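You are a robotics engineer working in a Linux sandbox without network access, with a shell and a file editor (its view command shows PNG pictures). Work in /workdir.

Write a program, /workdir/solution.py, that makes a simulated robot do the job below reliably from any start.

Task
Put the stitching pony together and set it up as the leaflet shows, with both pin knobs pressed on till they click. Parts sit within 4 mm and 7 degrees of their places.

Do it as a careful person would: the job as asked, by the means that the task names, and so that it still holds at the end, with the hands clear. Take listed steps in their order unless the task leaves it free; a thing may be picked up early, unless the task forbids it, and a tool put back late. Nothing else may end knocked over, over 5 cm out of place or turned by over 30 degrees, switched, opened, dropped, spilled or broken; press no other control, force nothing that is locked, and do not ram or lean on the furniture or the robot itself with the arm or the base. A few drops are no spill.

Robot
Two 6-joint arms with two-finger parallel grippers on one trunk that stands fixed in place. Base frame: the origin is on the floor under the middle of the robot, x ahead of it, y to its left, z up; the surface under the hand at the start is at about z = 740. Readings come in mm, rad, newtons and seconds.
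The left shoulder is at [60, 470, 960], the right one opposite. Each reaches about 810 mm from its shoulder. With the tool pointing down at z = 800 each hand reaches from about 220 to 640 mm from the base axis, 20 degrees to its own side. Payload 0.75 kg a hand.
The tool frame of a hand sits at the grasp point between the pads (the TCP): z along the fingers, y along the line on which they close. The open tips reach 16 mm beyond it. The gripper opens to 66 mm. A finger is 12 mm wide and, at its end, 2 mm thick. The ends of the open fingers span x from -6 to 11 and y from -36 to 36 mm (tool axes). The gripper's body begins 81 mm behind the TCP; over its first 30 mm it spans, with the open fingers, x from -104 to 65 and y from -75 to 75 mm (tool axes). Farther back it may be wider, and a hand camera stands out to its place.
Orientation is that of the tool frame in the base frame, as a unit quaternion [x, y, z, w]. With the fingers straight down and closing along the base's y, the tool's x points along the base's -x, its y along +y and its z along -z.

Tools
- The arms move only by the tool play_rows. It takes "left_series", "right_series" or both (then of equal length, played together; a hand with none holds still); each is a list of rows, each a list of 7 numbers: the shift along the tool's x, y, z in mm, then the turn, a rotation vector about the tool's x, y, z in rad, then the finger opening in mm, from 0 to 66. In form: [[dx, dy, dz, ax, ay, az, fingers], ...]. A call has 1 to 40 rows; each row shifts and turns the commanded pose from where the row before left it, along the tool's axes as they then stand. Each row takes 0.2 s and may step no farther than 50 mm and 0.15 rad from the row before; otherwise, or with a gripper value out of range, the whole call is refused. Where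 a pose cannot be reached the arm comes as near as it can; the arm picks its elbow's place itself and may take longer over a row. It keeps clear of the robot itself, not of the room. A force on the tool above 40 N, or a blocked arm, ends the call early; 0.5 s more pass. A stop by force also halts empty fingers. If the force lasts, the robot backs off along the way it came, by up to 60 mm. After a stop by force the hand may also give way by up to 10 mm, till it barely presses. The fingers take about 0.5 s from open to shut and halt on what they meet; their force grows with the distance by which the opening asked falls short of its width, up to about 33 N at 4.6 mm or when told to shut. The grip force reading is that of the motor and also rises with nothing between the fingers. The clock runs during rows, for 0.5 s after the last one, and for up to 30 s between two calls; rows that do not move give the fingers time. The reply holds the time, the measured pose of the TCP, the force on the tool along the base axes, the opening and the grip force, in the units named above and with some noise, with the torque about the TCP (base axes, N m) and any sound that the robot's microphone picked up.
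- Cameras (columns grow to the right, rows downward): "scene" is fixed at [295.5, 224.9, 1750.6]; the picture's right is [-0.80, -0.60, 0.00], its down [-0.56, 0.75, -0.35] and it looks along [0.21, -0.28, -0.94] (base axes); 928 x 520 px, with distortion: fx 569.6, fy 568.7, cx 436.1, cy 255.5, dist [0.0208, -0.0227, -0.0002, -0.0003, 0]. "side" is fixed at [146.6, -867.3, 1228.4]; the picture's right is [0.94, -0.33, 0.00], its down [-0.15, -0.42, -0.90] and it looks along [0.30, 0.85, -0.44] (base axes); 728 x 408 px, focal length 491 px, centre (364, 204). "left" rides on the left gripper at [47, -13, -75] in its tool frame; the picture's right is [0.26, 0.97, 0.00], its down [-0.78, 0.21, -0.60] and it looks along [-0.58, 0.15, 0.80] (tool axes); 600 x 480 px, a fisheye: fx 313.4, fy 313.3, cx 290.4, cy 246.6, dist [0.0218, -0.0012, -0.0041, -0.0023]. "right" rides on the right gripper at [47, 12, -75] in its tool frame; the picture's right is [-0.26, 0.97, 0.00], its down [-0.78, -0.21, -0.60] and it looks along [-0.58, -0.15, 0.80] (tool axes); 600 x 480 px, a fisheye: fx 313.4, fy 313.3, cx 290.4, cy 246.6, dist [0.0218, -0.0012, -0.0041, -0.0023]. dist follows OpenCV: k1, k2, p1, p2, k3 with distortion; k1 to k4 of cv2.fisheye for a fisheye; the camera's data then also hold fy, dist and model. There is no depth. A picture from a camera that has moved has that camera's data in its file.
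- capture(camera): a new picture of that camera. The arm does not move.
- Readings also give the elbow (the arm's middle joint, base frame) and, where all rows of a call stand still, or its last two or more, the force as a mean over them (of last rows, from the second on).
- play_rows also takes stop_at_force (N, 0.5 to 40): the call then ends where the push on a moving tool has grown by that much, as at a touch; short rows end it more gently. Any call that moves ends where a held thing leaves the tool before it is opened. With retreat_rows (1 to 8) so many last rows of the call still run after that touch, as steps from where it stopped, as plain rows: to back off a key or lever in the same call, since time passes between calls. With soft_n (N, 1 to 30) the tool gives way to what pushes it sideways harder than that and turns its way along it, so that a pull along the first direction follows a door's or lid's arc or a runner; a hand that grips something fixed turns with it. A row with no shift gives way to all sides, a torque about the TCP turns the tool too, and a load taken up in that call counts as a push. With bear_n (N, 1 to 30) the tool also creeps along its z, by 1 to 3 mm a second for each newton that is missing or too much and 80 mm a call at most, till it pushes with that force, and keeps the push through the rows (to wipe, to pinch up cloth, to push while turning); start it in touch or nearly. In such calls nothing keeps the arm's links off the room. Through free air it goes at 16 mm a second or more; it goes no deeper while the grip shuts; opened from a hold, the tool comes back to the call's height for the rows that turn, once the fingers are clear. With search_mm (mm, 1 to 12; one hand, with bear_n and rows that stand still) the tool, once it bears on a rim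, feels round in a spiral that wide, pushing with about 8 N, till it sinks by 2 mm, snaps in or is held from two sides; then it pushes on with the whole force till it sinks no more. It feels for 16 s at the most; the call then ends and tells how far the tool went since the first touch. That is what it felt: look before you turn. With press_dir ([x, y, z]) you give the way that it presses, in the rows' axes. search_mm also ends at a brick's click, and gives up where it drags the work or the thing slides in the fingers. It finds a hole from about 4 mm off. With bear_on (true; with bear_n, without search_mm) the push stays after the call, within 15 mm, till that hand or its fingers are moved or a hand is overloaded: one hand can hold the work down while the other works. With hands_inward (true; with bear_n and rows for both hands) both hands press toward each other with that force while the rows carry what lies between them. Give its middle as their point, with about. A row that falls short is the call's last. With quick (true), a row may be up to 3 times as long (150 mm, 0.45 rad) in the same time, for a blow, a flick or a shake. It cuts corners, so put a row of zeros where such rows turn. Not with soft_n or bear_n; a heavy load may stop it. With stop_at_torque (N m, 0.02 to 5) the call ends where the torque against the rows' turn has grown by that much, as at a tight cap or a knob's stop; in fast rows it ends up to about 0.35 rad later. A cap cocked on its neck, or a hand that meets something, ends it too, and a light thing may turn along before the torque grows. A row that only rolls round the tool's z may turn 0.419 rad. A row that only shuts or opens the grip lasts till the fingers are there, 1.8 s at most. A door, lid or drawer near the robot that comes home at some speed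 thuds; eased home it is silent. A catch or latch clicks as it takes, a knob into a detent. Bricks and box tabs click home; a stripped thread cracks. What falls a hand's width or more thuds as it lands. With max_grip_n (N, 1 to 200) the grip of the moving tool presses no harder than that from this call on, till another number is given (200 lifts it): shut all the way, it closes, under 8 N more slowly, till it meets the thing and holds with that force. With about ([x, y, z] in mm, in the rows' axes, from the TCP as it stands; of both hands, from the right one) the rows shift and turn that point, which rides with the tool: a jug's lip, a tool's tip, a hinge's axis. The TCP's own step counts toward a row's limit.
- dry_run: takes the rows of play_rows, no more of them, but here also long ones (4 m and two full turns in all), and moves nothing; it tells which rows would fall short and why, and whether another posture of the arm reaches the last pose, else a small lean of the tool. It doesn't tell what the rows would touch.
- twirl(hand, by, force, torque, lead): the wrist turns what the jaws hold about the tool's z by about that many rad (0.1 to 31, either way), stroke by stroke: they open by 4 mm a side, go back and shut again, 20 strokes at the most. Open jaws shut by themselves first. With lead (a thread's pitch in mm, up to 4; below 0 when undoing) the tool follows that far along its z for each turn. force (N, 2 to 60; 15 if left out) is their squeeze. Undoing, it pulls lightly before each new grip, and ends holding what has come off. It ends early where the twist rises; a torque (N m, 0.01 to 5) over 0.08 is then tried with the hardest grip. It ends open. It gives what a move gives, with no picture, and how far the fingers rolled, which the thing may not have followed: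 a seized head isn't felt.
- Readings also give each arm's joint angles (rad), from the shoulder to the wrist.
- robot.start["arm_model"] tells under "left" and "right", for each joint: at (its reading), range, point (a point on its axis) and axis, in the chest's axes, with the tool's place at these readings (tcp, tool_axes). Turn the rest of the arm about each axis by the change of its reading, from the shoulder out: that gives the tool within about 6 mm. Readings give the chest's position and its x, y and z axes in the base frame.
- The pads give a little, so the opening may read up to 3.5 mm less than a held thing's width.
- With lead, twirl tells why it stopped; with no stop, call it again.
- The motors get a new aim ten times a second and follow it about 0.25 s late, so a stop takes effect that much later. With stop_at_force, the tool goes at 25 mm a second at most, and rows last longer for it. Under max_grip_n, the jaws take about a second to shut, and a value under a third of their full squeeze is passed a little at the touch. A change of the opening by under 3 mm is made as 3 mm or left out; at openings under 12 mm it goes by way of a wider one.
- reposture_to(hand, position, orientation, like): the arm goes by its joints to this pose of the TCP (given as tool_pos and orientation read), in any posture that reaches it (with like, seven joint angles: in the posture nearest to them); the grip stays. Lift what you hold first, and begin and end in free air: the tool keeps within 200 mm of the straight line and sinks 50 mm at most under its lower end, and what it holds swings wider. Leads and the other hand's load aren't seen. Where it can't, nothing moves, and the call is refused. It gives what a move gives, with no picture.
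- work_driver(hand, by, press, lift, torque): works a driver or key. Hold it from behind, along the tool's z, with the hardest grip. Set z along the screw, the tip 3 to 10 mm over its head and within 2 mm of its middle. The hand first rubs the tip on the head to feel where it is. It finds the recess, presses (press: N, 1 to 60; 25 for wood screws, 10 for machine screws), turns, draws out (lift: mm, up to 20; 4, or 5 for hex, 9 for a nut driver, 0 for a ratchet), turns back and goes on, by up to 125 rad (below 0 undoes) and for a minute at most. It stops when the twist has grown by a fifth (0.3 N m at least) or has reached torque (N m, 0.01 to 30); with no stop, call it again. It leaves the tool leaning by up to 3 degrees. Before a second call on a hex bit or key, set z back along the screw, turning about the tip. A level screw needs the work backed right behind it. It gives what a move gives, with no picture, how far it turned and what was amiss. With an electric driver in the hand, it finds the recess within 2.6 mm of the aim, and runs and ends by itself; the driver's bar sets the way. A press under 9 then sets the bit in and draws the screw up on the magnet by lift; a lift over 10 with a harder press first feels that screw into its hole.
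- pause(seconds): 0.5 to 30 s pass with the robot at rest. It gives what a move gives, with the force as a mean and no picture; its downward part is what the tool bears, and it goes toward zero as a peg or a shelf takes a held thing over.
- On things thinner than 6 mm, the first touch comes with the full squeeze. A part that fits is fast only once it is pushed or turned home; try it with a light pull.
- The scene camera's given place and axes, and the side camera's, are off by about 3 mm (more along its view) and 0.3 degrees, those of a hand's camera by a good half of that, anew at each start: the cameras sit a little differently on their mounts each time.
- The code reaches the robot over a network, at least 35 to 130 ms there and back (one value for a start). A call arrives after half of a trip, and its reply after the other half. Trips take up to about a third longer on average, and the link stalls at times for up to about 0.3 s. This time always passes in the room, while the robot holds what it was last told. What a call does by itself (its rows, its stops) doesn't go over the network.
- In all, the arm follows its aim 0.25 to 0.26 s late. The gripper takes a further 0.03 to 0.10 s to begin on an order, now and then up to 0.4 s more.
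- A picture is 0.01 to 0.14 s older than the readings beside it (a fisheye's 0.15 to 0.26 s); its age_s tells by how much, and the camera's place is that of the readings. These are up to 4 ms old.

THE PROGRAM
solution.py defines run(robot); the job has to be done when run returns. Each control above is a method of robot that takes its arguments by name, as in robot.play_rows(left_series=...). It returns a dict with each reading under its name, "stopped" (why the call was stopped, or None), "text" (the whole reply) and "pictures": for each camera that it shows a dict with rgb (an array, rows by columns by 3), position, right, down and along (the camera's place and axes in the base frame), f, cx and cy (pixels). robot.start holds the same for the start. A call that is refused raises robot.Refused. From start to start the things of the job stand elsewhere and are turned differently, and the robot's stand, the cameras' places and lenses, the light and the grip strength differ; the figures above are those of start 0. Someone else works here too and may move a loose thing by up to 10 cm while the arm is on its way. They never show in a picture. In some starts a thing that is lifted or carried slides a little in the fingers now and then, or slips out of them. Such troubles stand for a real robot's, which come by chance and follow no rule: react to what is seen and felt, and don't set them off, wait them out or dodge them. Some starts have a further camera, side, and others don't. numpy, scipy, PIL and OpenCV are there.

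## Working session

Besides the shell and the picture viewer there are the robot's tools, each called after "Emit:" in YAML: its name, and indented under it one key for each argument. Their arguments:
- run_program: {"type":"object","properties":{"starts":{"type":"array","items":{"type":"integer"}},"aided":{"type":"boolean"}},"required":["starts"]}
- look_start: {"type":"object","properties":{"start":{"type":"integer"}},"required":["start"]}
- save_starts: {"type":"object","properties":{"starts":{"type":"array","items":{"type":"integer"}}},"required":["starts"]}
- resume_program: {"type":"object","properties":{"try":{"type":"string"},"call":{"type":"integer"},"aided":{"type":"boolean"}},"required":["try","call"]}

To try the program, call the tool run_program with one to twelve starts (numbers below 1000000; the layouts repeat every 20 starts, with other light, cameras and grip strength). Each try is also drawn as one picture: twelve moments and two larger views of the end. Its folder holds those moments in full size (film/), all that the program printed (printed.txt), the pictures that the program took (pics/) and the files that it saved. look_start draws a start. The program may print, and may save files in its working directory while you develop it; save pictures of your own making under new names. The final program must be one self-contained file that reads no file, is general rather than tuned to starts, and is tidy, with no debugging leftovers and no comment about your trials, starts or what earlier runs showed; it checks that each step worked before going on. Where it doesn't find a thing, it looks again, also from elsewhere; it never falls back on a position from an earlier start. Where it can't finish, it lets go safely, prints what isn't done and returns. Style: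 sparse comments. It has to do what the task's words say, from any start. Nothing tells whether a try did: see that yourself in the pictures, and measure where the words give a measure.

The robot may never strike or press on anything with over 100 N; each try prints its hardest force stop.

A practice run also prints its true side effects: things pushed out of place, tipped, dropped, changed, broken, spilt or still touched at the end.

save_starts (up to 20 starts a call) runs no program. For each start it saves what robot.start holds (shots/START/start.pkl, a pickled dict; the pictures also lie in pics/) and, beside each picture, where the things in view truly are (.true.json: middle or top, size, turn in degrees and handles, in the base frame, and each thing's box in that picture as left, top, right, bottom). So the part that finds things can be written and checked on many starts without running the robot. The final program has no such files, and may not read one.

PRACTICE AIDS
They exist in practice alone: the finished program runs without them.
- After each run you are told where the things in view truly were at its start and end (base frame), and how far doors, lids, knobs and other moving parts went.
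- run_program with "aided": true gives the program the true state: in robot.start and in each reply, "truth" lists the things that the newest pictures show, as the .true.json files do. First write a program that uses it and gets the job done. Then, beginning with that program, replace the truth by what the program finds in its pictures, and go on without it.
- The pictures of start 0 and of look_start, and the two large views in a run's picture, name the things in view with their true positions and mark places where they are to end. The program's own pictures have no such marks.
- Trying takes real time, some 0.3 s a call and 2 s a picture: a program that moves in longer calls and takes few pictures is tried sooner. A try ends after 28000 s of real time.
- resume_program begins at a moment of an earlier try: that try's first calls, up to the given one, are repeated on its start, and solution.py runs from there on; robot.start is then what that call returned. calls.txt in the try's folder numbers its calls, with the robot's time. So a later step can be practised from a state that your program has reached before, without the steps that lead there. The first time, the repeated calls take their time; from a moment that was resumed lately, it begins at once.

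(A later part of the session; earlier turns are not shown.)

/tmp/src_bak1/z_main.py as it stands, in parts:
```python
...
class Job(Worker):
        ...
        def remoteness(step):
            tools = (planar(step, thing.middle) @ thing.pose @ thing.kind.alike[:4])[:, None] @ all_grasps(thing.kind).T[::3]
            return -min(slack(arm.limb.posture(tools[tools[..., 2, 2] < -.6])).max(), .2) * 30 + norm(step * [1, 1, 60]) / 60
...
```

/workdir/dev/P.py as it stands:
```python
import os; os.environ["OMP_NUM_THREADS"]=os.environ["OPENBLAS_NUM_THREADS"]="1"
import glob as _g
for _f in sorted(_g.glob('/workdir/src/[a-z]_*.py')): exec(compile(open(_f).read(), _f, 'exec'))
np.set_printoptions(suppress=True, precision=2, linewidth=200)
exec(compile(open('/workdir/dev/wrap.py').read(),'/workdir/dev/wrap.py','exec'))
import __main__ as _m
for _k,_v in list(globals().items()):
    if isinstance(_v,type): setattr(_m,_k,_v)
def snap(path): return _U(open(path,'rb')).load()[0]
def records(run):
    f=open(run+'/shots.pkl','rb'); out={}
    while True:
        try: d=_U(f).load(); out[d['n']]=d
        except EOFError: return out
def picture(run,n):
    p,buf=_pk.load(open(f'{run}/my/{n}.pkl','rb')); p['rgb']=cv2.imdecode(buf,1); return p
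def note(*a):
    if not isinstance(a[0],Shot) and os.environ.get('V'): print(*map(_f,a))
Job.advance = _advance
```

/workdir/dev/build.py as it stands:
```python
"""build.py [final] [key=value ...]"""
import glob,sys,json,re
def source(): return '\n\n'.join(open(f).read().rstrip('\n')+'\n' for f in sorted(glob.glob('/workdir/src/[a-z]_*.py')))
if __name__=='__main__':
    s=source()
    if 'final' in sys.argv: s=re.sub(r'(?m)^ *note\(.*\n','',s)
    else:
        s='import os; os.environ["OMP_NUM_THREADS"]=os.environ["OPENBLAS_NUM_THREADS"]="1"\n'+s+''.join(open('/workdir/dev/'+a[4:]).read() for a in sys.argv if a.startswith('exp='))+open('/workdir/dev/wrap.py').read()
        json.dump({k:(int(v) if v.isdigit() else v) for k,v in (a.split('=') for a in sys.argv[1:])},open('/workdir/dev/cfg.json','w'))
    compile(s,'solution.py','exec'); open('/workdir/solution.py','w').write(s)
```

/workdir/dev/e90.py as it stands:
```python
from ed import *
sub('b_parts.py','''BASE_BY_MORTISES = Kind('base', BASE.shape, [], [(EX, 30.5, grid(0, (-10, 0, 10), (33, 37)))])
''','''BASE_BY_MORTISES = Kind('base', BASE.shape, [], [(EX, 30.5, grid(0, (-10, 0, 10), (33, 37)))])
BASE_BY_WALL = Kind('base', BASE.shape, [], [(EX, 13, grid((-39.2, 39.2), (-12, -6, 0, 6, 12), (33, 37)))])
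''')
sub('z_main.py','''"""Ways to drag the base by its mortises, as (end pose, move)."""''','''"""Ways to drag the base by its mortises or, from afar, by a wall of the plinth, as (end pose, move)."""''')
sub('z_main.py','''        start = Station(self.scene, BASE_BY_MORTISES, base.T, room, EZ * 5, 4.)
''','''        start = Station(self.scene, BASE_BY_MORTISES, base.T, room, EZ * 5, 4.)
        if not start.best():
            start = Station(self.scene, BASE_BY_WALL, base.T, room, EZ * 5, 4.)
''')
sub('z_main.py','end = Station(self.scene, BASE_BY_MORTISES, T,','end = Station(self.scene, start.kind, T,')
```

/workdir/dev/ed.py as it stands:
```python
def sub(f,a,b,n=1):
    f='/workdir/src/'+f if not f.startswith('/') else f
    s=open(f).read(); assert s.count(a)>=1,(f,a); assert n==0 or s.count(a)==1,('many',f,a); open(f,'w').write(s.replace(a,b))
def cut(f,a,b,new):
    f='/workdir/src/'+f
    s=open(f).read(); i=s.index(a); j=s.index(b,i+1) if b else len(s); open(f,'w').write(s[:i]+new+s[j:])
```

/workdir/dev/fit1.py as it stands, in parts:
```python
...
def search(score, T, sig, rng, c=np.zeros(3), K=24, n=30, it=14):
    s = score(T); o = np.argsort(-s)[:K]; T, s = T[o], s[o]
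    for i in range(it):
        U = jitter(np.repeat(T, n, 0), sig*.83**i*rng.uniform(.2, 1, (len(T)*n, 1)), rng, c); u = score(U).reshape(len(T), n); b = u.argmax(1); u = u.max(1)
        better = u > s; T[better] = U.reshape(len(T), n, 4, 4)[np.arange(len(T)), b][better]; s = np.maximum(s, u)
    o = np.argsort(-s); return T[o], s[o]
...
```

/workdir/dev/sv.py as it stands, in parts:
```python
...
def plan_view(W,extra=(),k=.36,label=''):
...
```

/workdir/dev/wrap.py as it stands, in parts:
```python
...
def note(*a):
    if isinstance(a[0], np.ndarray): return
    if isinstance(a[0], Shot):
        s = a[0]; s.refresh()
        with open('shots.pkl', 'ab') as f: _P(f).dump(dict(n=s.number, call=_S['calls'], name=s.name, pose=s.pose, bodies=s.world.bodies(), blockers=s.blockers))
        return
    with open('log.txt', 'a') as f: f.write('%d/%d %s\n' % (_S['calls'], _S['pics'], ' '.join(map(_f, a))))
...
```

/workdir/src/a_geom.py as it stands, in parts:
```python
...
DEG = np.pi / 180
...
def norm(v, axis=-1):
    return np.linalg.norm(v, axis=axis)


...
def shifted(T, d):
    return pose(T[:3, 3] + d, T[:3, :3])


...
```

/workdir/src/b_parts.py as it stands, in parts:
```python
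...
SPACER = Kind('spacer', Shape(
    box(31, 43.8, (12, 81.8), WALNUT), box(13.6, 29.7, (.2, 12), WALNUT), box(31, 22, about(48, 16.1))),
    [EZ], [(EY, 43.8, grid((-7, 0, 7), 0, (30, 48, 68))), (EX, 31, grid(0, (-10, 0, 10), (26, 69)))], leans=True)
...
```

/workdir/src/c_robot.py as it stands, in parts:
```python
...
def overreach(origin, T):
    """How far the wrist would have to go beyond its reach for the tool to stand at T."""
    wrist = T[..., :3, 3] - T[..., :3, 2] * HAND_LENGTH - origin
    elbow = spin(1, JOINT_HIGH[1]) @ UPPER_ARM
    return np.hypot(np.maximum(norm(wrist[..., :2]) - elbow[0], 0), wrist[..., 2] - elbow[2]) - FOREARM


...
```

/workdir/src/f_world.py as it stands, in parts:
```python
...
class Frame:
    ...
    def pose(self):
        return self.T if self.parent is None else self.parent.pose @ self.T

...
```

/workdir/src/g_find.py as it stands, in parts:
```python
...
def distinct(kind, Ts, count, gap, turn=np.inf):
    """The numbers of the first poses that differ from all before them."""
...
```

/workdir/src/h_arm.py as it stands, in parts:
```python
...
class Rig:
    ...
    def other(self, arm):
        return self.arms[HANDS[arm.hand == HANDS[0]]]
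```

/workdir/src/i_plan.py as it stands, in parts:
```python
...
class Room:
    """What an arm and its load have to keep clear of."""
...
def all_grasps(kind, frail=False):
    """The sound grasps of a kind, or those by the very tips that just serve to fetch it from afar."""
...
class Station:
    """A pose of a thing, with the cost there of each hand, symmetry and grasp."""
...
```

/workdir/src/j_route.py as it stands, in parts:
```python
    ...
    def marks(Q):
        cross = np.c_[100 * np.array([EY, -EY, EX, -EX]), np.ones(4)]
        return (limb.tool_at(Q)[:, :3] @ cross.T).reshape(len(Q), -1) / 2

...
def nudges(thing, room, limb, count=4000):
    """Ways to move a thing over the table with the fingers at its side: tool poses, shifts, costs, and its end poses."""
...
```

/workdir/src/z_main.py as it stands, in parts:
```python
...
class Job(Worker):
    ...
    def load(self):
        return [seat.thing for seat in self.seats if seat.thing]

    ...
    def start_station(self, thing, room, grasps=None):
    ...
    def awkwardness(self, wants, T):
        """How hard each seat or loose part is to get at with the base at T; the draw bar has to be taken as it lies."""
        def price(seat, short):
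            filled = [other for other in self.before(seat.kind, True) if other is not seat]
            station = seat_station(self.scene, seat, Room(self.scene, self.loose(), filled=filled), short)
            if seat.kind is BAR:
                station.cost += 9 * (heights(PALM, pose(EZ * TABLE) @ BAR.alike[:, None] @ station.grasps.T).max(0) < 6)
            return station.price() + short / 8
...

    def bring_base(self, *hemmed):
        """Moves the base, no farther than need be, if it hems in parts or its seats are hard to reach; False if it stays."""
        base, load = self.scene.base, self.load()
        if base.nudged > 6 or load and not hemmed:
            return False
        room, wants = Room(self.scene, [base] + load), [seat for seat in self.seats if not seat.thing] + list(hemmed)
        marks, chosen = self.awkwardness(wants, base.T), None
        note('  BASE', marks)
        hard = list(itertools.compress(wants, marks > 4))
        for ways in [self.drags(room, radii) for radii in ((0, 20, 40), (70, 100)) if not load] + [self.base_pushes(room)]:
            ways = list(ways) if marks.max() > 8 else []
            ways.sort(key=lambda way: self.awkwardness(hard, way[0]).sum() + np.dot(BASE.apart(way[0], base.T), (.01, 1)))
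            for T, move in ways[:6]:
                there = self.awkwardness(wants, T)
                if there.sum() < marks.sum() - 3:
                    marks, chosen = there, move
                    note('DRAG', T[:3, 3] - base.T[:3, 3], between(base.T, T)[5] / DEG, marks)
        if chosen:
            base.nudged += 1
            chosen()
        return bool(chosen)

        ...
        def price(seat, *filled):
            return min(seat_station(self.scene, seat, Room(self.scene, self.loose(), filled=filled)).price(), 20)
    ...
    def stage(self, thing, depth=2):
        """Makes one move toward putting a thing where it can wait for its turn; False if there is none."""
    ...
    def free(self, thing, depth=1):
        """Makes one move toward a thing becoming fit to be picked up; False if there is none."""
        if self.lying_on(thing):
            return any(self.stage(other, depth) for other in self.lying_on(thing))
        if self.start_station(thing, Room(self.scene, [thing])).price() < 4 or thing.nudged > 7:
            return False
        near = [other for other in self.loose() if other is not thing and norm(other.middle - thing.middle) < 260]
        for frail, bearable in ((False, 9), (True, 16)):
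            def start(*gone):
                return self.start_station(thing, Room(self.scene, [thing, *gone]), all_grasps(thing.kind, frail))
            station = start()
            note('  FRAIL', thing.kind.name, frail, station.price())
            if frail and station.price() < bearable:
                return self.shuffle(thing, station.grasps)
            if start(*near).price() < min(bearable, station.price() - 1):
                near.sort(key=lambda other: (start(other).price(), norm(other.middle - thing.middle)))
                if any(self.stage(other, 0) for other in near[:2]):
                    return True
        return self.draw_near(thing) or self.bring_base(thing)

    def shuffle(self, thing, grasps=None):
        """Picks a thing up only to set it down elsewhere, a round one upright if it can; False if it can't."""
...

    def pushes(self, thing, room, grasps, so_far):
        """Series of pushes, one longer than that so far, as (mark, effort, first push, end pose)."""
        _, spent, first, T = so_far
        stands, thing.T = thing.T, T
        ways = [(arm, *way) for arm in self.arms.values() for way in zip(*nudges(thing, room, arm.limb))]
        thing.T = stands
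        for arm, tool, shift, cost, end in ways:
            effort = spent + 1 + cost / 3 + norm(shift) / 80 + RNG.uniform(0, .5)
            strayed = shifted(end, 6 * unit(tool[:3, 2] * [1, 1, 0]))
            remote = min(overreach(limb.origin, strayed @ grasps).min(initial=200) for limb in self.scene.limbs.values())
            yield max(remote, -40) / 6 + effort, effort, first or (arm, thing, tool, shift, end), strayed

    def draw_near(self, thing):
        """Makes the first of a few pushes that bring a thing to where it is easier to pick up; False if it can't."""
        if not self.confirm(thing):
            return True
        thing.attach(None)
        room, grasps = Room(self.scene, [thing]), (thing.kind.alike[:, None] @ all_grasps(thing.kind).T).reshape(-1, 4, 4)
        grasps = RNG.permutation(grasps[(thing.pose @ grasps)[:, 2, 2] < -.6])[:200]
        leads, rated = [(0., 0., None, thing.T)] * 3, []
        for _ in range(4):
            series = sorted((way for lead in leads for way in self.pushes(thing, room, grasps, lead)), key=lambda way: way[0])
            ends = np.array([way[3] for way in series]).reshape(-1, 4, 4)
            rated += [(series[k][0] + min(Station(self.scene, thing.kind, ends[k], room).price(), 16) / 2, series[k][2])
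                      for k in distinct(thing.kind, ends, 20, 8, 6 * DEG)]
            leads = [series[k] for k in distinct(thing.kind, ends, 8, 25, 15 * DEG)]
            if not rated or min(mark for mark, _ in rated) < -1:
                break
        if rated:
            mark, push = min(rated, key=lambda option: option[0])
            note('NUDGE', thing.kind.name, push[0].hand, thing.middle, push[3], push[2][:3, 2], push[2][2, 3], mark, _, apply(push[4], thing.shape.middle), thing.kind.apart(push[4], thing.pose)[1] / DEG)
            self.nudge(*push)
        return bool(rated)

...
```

View /workdir/runs/055_start157/film.png

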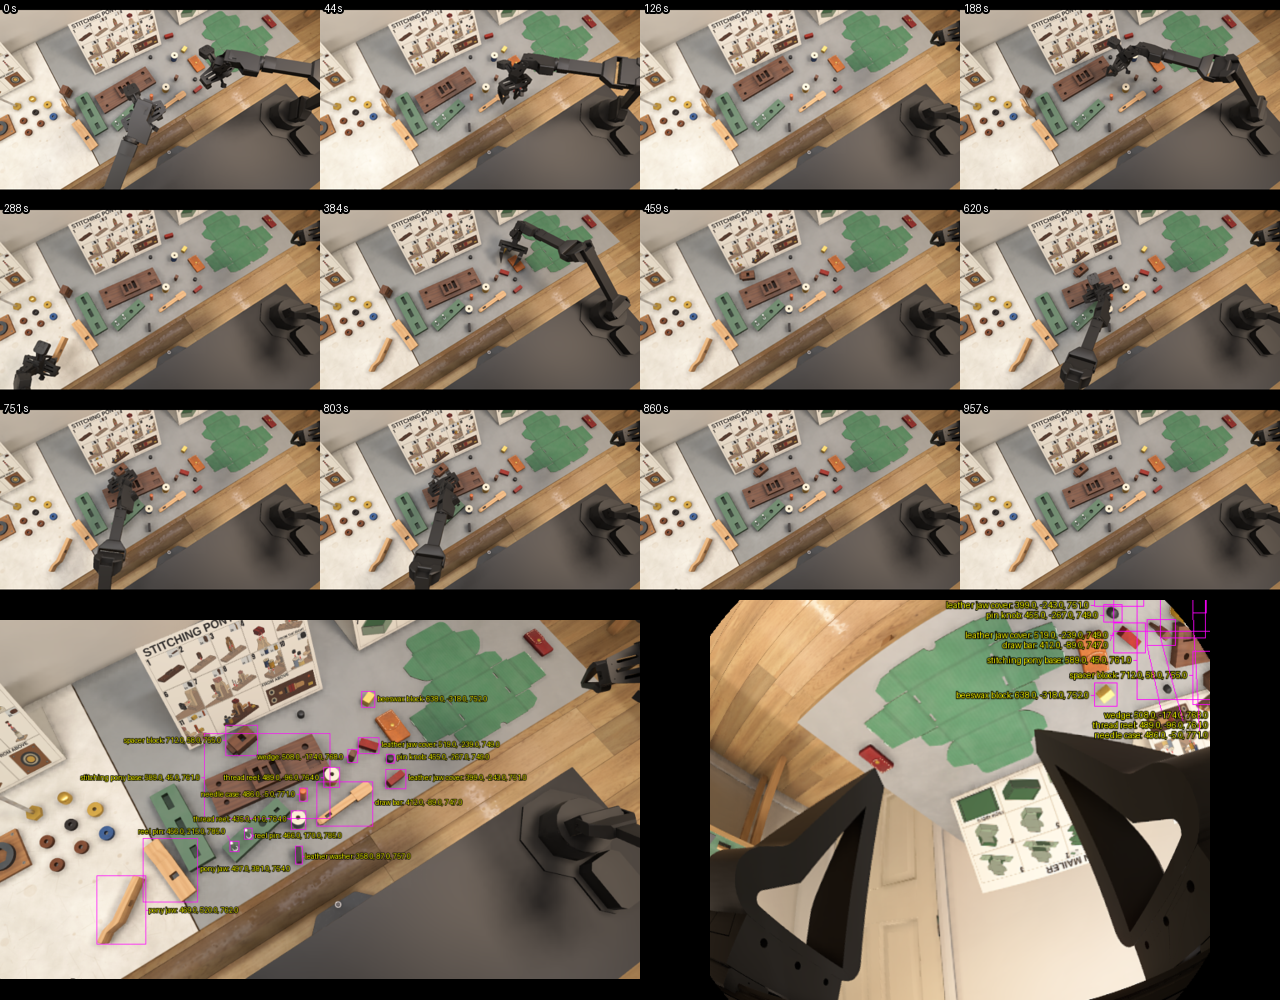

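```bash
cd /workdir/dev; ls ../runs/055_start157/*.pkl | xargs -n1 basename | tr '\n' ' '; sed -n '/^187\/67 PLAN/,/^208/p' ../runs/055_start157/log.txt | cut -c1-150 | grep -E "gripped|lifted|deliver|way|TEXT"; cat > t51.py <<'E'
from sv import *
import sys,time
job=snap('/workdir/runs/055_start157/snap%s.pkl'%sys.argv[1])
W=job.scene; T0=W.base.T
k=[t for t in W.parts if t.kind is SPACER][0]
print(k.middle,k.pose[:3,2],k.pose[:3,0])
for fr in (False,True): print('alone',job.start_station(k,Room(W,[k,W.base]),all_grasps(SPACER,fr)).price())
for dx in (0,-20,-40,-60): print(dx,['%.1f'%job.awkwardness([k],shifted(T0,np.array([dx,dy,0.])))[0] for dy in (-60,-30,0,30)])
for room in (Room(W,[k]),Room(W,[k,W.base])):
    r=nudges(k,room,W.limbs['left']); print(len(r[0]),[(np.round(s[:2]).tolist(),round(c,1)) for s,c in list(zip(r[1],r[2]))[:25]])
cv2.imwrite('../v/a.png',plan_view(W,k=.8))
E
python3 t51.py 234; grep -h "NUDGE " ../runs/0[345]*/log.txt | awk '{print $3, $(NF-5), $(NF-4)}' | tr '\n' ';' | cut -c1-2500
```

```text
shots.pkl snap112.pkl snap152.pkl snap185.pkl snap209.pkl snap234.pkl snap246.pkl snap260.pkl snap290.pkl snap303.pkl snap308.pkl snap328.pkl snap34.pkl snap348.pkl snap368.pkl snap388.pkl snap39.pkl snap51.pkl snap80.pkl 187/67   way right 1 24 1 1
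189/67   way left 1 24 1 1
191/68   way left 1 24 2 1
200/71   gripped 30.40 31.00
205/73   lifted 30.40 [1.0 0.3 -0.8 2.0 0.3 1.4]
205/73   deliver spacer seat [595.9 62.9 769.6] [-0.0 0.0 1.0]
205/73   way left 1 24 2 1
206/73   TEXT stopped in row 36 (left hand): the held thing left the tool; the commanded pose is now the measured one ()
[714.53 101.26 755.52] [-0.13 -0.99 -0.00] [ 0.00  0.00 -1.00]
alone inf
alone inf
0 ['20.0', '20.0', '20.0', '20.0']
-20 ['20.0', '20.0', '20.0', '20.0']
-40 ['20.0', '20.0', '20.0', '20.0']
-60 ['20.0', '20.0', '20.0', '20.0']
2 [([-0.0, -22.0], np.float64(3.5)), ([-11.0, -48.0], np.float64(4.0))]
7 [([-21.0, -28.0], np.float64(4.7)), ([-1.0, -31.0], np.float64(3.1)), ([-23.0, -50.0], np.float64(4.3)), ([7.0, -19.0], np.float64(3.7)), ([-10.0, -25.0], np.float64(2.2)), ([-8.0, -20.0], np.float64(1.5)), ([-19.0, -30.0], np.float64(2.8))]
cover 761.49 -0.12;jaw 769.64 2.77;jaw 760.47 -3.85;jaw 757.16 -2.32;jaw 767.90 13.52;jaw 764.76 5.07;jaw 760.54 3.18;jaw 767.67 11.50;jaw 765.45 2.09;jaw 767.71 8.28;jaw 769.83 0.65;jaw 771.80 -3.76;jaw -2.26 0;jaw 2.87 3;jaw 1.28 3;jaw 0.42 3;jaw -3.29 0;jaw -0.85 3;jaw -3.70 0;jaw -0.09 3;jaw -1.22 0;jaw 4.87 3;jaw 8.90 3;jaw 6.36 3;jaw 0.54 3;jaw -2.98 0;jaw 4.30 3;jaw -0.30 3;jaw -3.54 0;jaw -0.62 3;jaw -0.97 3;jaw -3.25 0;jaw -0.24 3;jaw -2.70 0;jaw -4.09 0;jaw -2.01 0;jaw 4.91 3;jaw 5.34 3;jaw 0.23 3;jaw -3.60 0;jaw -0.88 3;jaw -2.78 0;jaw 0.01 3;jaw -1.94 1;jaw -1.59 0;spacer 31.08 3;spacer 18.89 3;
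```

```bash
cd /workdir/dev; cat > e91.py <<'E'
from ed import *
sub('z_main.py','''            remote = min(overreach(limb.origin, strayed @ grasps).min(initial=200) for limb in self.scene.limbs.values())
            yield max(remote, -40) / 6 + effort, effort, first or (arm, thing, tool, shift, end), strayed
''','''            yield self.remoteness(strayed @ grasps) + effort, effort, first or (arm, thing, tool, shift, end), strayed
''')
sub('z_main.py','''    def pushes(self, thing, room''','''    def remoteness(self, tools):
        return max(min(overreach(limb.origin, tools).min(initial=200) for limb in self.scene.limbs.values()), -40) / 6

    def pushes(self, thing, room''')
sub('z_main.py','''        leads, rated = [(0., 0., None, thing.T)] * 3, []
''','''        leads, rated, staying = [(0., 0., None, thing.T)] * 3, [], self.remoteness(thing.T @ grasps) + 8
''')
sub('z_main.py','''            rated += [(series[k][0] + min(Station(self.scene, thing.kind, ends[k], room).price(), 16) / 2, series[k][2])
                      for k in distinct(thing.kind, ends, 20, 8, 6 * DEG)]
''','''            for mark, effort, first, end in (series[k] for k in distinct(thing.kind, ends, 20, 8, 6 * DEG)):
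                mark += min(Station(self.scene, thing.kind, end, room).price(), 16) / 2
                rated += [(mark, first)] if mark - effort < staying else []
''')
sub('z_main.py','''            if not rated or min(mark for mark, _ in rated) < -1:
''','''            if not leads or any(mark < -1 for mark, _ in rated):
''')
sub('z_main.py','''                if there.sum() < marks.sum() - 3:
''','''                if there.sum() < marks.sum() - 3 and (not hemmed or there[-1] < marks[-1] - 1):
''')
sub('z_main.py','''    def bring_base(self, *hemmed):
        """Moves the base, no farther than need be, if it hems in parts or its seats are hard to reach; False if it stays."""''','''    def bring_base(self, *hemmed):
        """Moves the base, no farther than need be, if it hems a part in or its seats are hard to reach; False if it stays."""''')
sub('z_main.py','''        return self.draw_near(thing) or self.bring_base(thing)
''','''        return self.draw_near(thing) or start(self.scene.base, *self.load()).price() < 16 and self.bring_base(thing)
''')
sub('z_main.py','''        for frail, bearable in ((False, 9), (True, 16)):
            def start(*gone):
                return self.start_station(thing, Room(self.scene, [thing, *gone]), all_grasps(thing.kind, frail))
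            station = start()
''','''
        def start(*gone):
            return self.start_station(thing, Room(self.scene, [thing, *gone]), all_grasps(thing.kind, frail))
        for frail, bearable in ((False, 9), (True, 16)):
            station = start()
''')
E
PYTHONPATH=. python3 e91.py; sed -n '/def free/,/def is_home/p' ../src/z_main.py | grep -v "note("; cat > t52.py <<'E'
from sv import *
import sys,time,re
for log in sorted(glob.glob('/workdir/runs/0[45]*/log.txt'))+sorted(glob.glob('/workdir/runs/036*/log.txt')):
    run=os.path.dirname(log); snaps=sorted(int(re.search(r'snap(\d+)',f)[1]) for f in glob.glob(run+'/snap*.pkl'))
    for l in open(log):
        if ' NUDGE ' in l:
            c=int(l.split('/')[0]); n=max(s for s in snaps if s<=c); mid=np.array(l.split('[')[1].split(']')[0].split(),float)
            try: job=snap(run+'/snap%d.pkl'%n)
            except Exception as e: print(run[-12:],'skip'); continue
            k=min(job.scene.parts,key=lambda t:norm(t.middle-mid))
            if not k.found or norm(k.middle-mid)>6: continue
            job.confirm=lambda *a,**k: True; out=[]
            job.nudge=lambda arm,t,T,s,e: out.append(np.round(s[:2]))
            t=time.time(); r=job.draw_near(k); print(run[-12:],c,k.kind.name,np.round(mid[:2]),'was',l.split(']')[3].split()[1],r,out,'%.0fs'%(time.time()-t),flush=True)
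E
timeout 560 python3 t52.py
```

```text
    def free(self, thing, depth=1):
        """Makes one move toward a thing becoming fit to be picked up; False if there is none."""
        if self.lying_on(thing):
            return any(self.stage(other, depth) for other in self.lying_on(thing))
        if self.start_station(thing, Room(self.scene, [thing])).price() < 4 or thing.nudged > 7:
            return False
        near = [other for other in self.loose() if other is not thing and norm(other.middle - thing.middle) < 260]

        def start(*gone):
            return self.start_station(thing, Room(self.scene, [thing, *gone]), all_grasps(thing.kind, frail))
        for frail, bearable in ((False, 9), (True, 16)):
            station = start()
            if frail and station.price() < bearable:
                return self.shuffle(thing, station.grasps)
            if start(*near).price() < min(bearable, station.price() - 1):
                near.sort(key=lambda other: (start(other).price(), norm(other.middle - thing.middle)))
                if any(self.stage(other, 0) for other in near[:2]):
                    return True
        return self.draw_near(thing) or start(self.scene.base, *self.load()).price() < 16 and self.bring_base(thing)

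    def shuffle(self, thing, grasps=None):
        """Picks a thing up only to set it down elsewhere, a round one upright if it can; False if it can't."""
        start = self.start_station(thing, Room(self.scene, [thing]), grasps)
        if thing.nudged > 7 or self.lying_on(thing) or not start.best():
            return False
        thing.nudged += 1
        hops = thing.kind.turned and chain(start, relay_stations(start, start.room), most=1)
        self.fetch(thing, hops[0] if hops else Hop(start, None, *start.best(), 0.))
        return True

    def remoteness(self, tools):
        return max(min(overreach(limb.origin, tools).min(initial=200) for limb in self.scene.limbs.values()), -40) / 6

    def pushes(self, thing, room, grasps, so_far):
        """Series of pushes, one longer than that so far, as (mark, effort, first push, end pose)."""
        _, spent, first, T = so_far
        stands, thing.T = thing.T, T
        ways = [(arm, *way) for arm in self.arms.values() for way in zip(*nudges(thing, room, arm.limb))]
        thing.T = stands
        for arm, tool, shift, cost, end in ways:
            effort = spent + 1 + cost / 3 + norm(shift) / 80 + RNG.uniform(0, .5)
            strayed = shifted(end, 6 * unit(tool[:3, 2] * [1, 1, 0]))
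            yield self.remoteness(strayed @ grasps) + effort, effort, first or (arm, thing, tool, shift, end), strayed

    def draw_near(self, thing):
        """Makes the first of a few pushes that bring a thing to where it is easier to pick up; False if it can't."""
        if not self.confirm(thing):
            return True
        thing.attach(None)
        room, grasps = Room(self.scene, [thing]), (thing.kind.alike[:, None] @ all_grasps(thing.kind).T).reshape(-1, 4, 4)
        grasps = RNG.permutation(grasps[(thing.pose @ grasps)[:, 2, 2] < -.6])[:200]
        leads, rated, staying = [(0., 0., None, thing.T)] * 3, [], self.remoteness(thing.T @ grasps) + 8
        for _ in range(4):
            series = sorted((way for lead in leads for way in self.pushes(thing, room, grasps, lead)), key=lambda way: way[0])
            ends = np.array([way[3] for way in series]).reshape(-1, 4, 4)
            for mark, effort, first, end in (series[k] for k in distinct(thing.kind, ends, 20, 8, 6 * DEG)):
                mark += min(Station(self.scene, thing.kind, end, room).price(), 16) / 2
                rated += [(mark, first)] if mark - effort < staying else []
            leads = [series[k] for k in distinct(thing.kind, ends, 8, 25, 15 * DEG)]
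            if not leads or any(mark < -1 for mark, _ in rated):
                break
        if rated:
            mark, push = min(rated, key=lambda option: option[0])
            self.nudge(*push)
        return bool(rated)

    def is_home(self, seat):
042_start109 53 jaw [718.00 347.00] was 4.30 True [array([-57.00,  34.00])] 20s
042_start109 66 jaw [710.00 346.00] was -0.30 True [array([ 8.00, 33.00])] 21s
042_start109 79 jaw [712.00 363.00] was -3.54 True [array([-56.00,  23.00])] 2s
042_start110 67 jaw [767.00 349.00] was -0.62 True [array([-18.00,  47.00])] 15s
043_start101 38 jaw [665.00 229.00] was -0.97 True [array([ 46.00, -15.00])] 20s
043_start101 50 jaw [684.00 222.00] was -3.25 True [array([-5.00, 45.00])] 2s
045_start121 38 jaw [664.00 231.00] was -0.24 True [array([-49.00,  54.00])] 2s
045_start121 50 jaw [629.00 250.00] was -2.70 True [array([ 41.00, -18.00])] 2s
045_start121 62 jaw [653.00 304.00] was -4.09 True [array([-33.00,  12.00])] 3s
048_start129 38 jaw [632.00 117.00] was -2.01 True [array([43.00, -9.00])] 3s
048_start129 49 jaw [716.00 347.00] was 4.91 True [array([-30.00, -32.00])] 17s
048_start129 62 jaw [708.00 330.00] was 5.34 True [array([30.00, 64.00])] 18s
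048_start129 74 jaw [703.00 334.00] was 0.23 True [array([13.00, 24.00])] 8s
048_start129 88 jaw [705.00 368.00] was -3.60 True [array([-49.00,   5.00])] 2s
049_start130 64 jaw [767.00 347.00] was -0.88 True [array([-6.00, 41.00])] 10s
049_start130 77 jaw [786.00 369.00] was -2.78 True [array([20.00, 66.00])] 9s
051_start141 38 jaw [663.00 231.00] was 0.01 True [array([69.00, 13.00])] 20s
051_start141 50 jaw [690.00 276.00] was -1.94 True [array([ 68.00, -27.00])] 2s
051_start141 61 jaw [697.00 275.00] was -1.59 True [array([52.00,  9.00])] 2s
055_start157 238 spacer [714.00 101.00] was 18.89 True [array([-18.00, -41.00])] 1s
/036_start69 36 jaw [633.00 118.00] was -2.26 True [array([-26.00,  -0.00])] 3s
/036_start69 47 jaw [717.00 348.00] was 2.87 True [array([ 7.00, 27.00])] 19s
/036_start69 59 jaw [737.00 400.00] was 1.28 True [array([58.00,  4.00])] 18s
/036_start69 71 jaw [758.00 398.00] was 0.42 True [array([-17.00, -47.00])] 18s
/036_start69 84 jaw [768.00 400.00] was -3.29 True [array([-43.00, -43.00])] 2s
/036_start70 64 jaw [767.00 348.00] was -0.85 True [array([ 6.00, 74.00])] 15s
/036_start70 77 jaw [797.00 383.00] was -3.70 True [array([-21.00,  28.00])] 1s
/036_start81 36 jaw [665.00 230.00] was -0.09 True [array([69.00, 13.00])] 20s
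/036_start89 36 jaw [632.00 118.00] was -1.22 True [array([35.00, -4.00])] 3s
/036_start89 48 jaw [716.00 349.00] was 4.87 True [array([-37.00, -47.00])] 16s
/036_start89 60 jaw [740.00 338.00] was 8.90 True [array([ 33.00, -32.00])] 12s
/036_start89 71 jaw [762.00 317.00] was 6.36 True [array([-1.00, 43.00])] 11s
/036_start90 63 jaw [767.00 346.00] was 0.54 True [array([-5.00, 61.00])] 13s
```

```bash
cd /workdir/dev; cp /tmp/src_bak13/z_main.py /tmp/src_bak13/b_parts.py ../src/; PYTHONPATH=. python3 e90.py; cat > e92.py <<'E'
from ed import *
sub('z_main.py','''                if there.sum() < marks.sum() - 3:
''','''                if there.sum() < marks.sum() - 3 and (not hemmed or there[-1] < marks[-1] - 1):
''')
sub('z_main.py','if it hems in parts or its seats','if it hems a part in or its seats')
cut('z_main.py','''        for frail, bearable in ((False, 9)''','''    def shuffle(''','''
        def start(frail, *gone):
            return self.start_station(thing, Room(self.scene, [thing, *gone]), all_grasps(thing.kind, frail))
        for frail, bearable in ((False, 9), (True, 16)):
            station = start(frail)
            note('  FRAIL', thing.kind.name, frail, station.price())
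            if frail and station.price() < bearable:
                return self.shuffle(thing, station.grasps)
            if start(frail, *near).price() < min(bearable, station.price() - 1):
                near.sort(key=lambda other: (start(frail, other).price(), norm(other.middle - thing.middle)))
                if any(self.stage(other, 0) for other in near[:2]):
                    return True
        return self.draw_near(thing) or start(True, self.scene.base, *self.load()).price() < 16 and self.bring_base(thing)

''')
E
PYTHONPATH=. python3 e92.py; diff -r /tmp/src_bak13 ../src; python3 build.py calls=2300
```

```text
diff -r /tmp/src_bak13/b_parts.py ../src/b_parts.py
84a85
> BASE_BY_WALL = Kind('base', BASE.shape, [], [(EX, 13, grid((-39.2, 39.2), (-12, -6, 0, 6, 12), (33, 37)))])
diff -r /tmp/src_bak13/z_main.py ../src/z_main.py
71c71
<         """Ways to drag the base by its mortises, as (end pose, move)."""
---
>         """Ways to drag the base by its mortises or, from afar, by a wall of the plinth, as (end pose, move)."""
74a75,76
>         if not start.best():
>             start = Station(self.scene, BASE_BY_WALL, base.T, room, EZ * 5, 4.)
78c80
<                 end = Station(self.scene, BASE_BY_MORTISES, T, room, EZ * 5, 4.)
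---
>                 end = Station(self.scene, start.kind, T, room, EZ * 5, 4.)
93c95
<         """Moves the base, no farther than need be, if it hems in parts or its seats are hard to reach; False if it stays."""
---
>         """Moves the base, no farther than need be, if it hems a part in or its seats are hard to reach; False if it stays."""
106c108
<                 if there.sum() < marks.sum() - 3:
---
>                 if there.sum() < marks.sum() - 3 and (not hemmed or there[-1] < marks[-1] - 1):
188a191,193
> 
>         def start(frail, *gone):
>             return self.start_station(thing, Room(self.scene, [thing, *gone]), all_grasps(thing.kind, frail))
190,192c195
<             def start(*gone):
<                 return self.start_station(thing, Room(self.scene, [thing, *gone]), all_grasps(thing.kind, frail))
<             station = start()
---
>             station = start(frail)
196,197c199,200
<             if start(*near).price() < min(bearable, station.price() - 1):
<                 near.sort(key=lambda other: (start(other).price(), norm(other.middle - thing.middle)))
---
>             if start(frail, *near).price() < min(bearable, station.price() - 1):
>                 near.sort(key=lambda other: (start(frail, other).price(), norm(other.middle - thing.middle)))
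200c203
<         return self.draw_near(thing) or self.bring_base(thing)
---
>         return self.draw_near(thing) or start(True, self.scene.base, *self.load()).price() < 16 and self.bring_base(thing)
```

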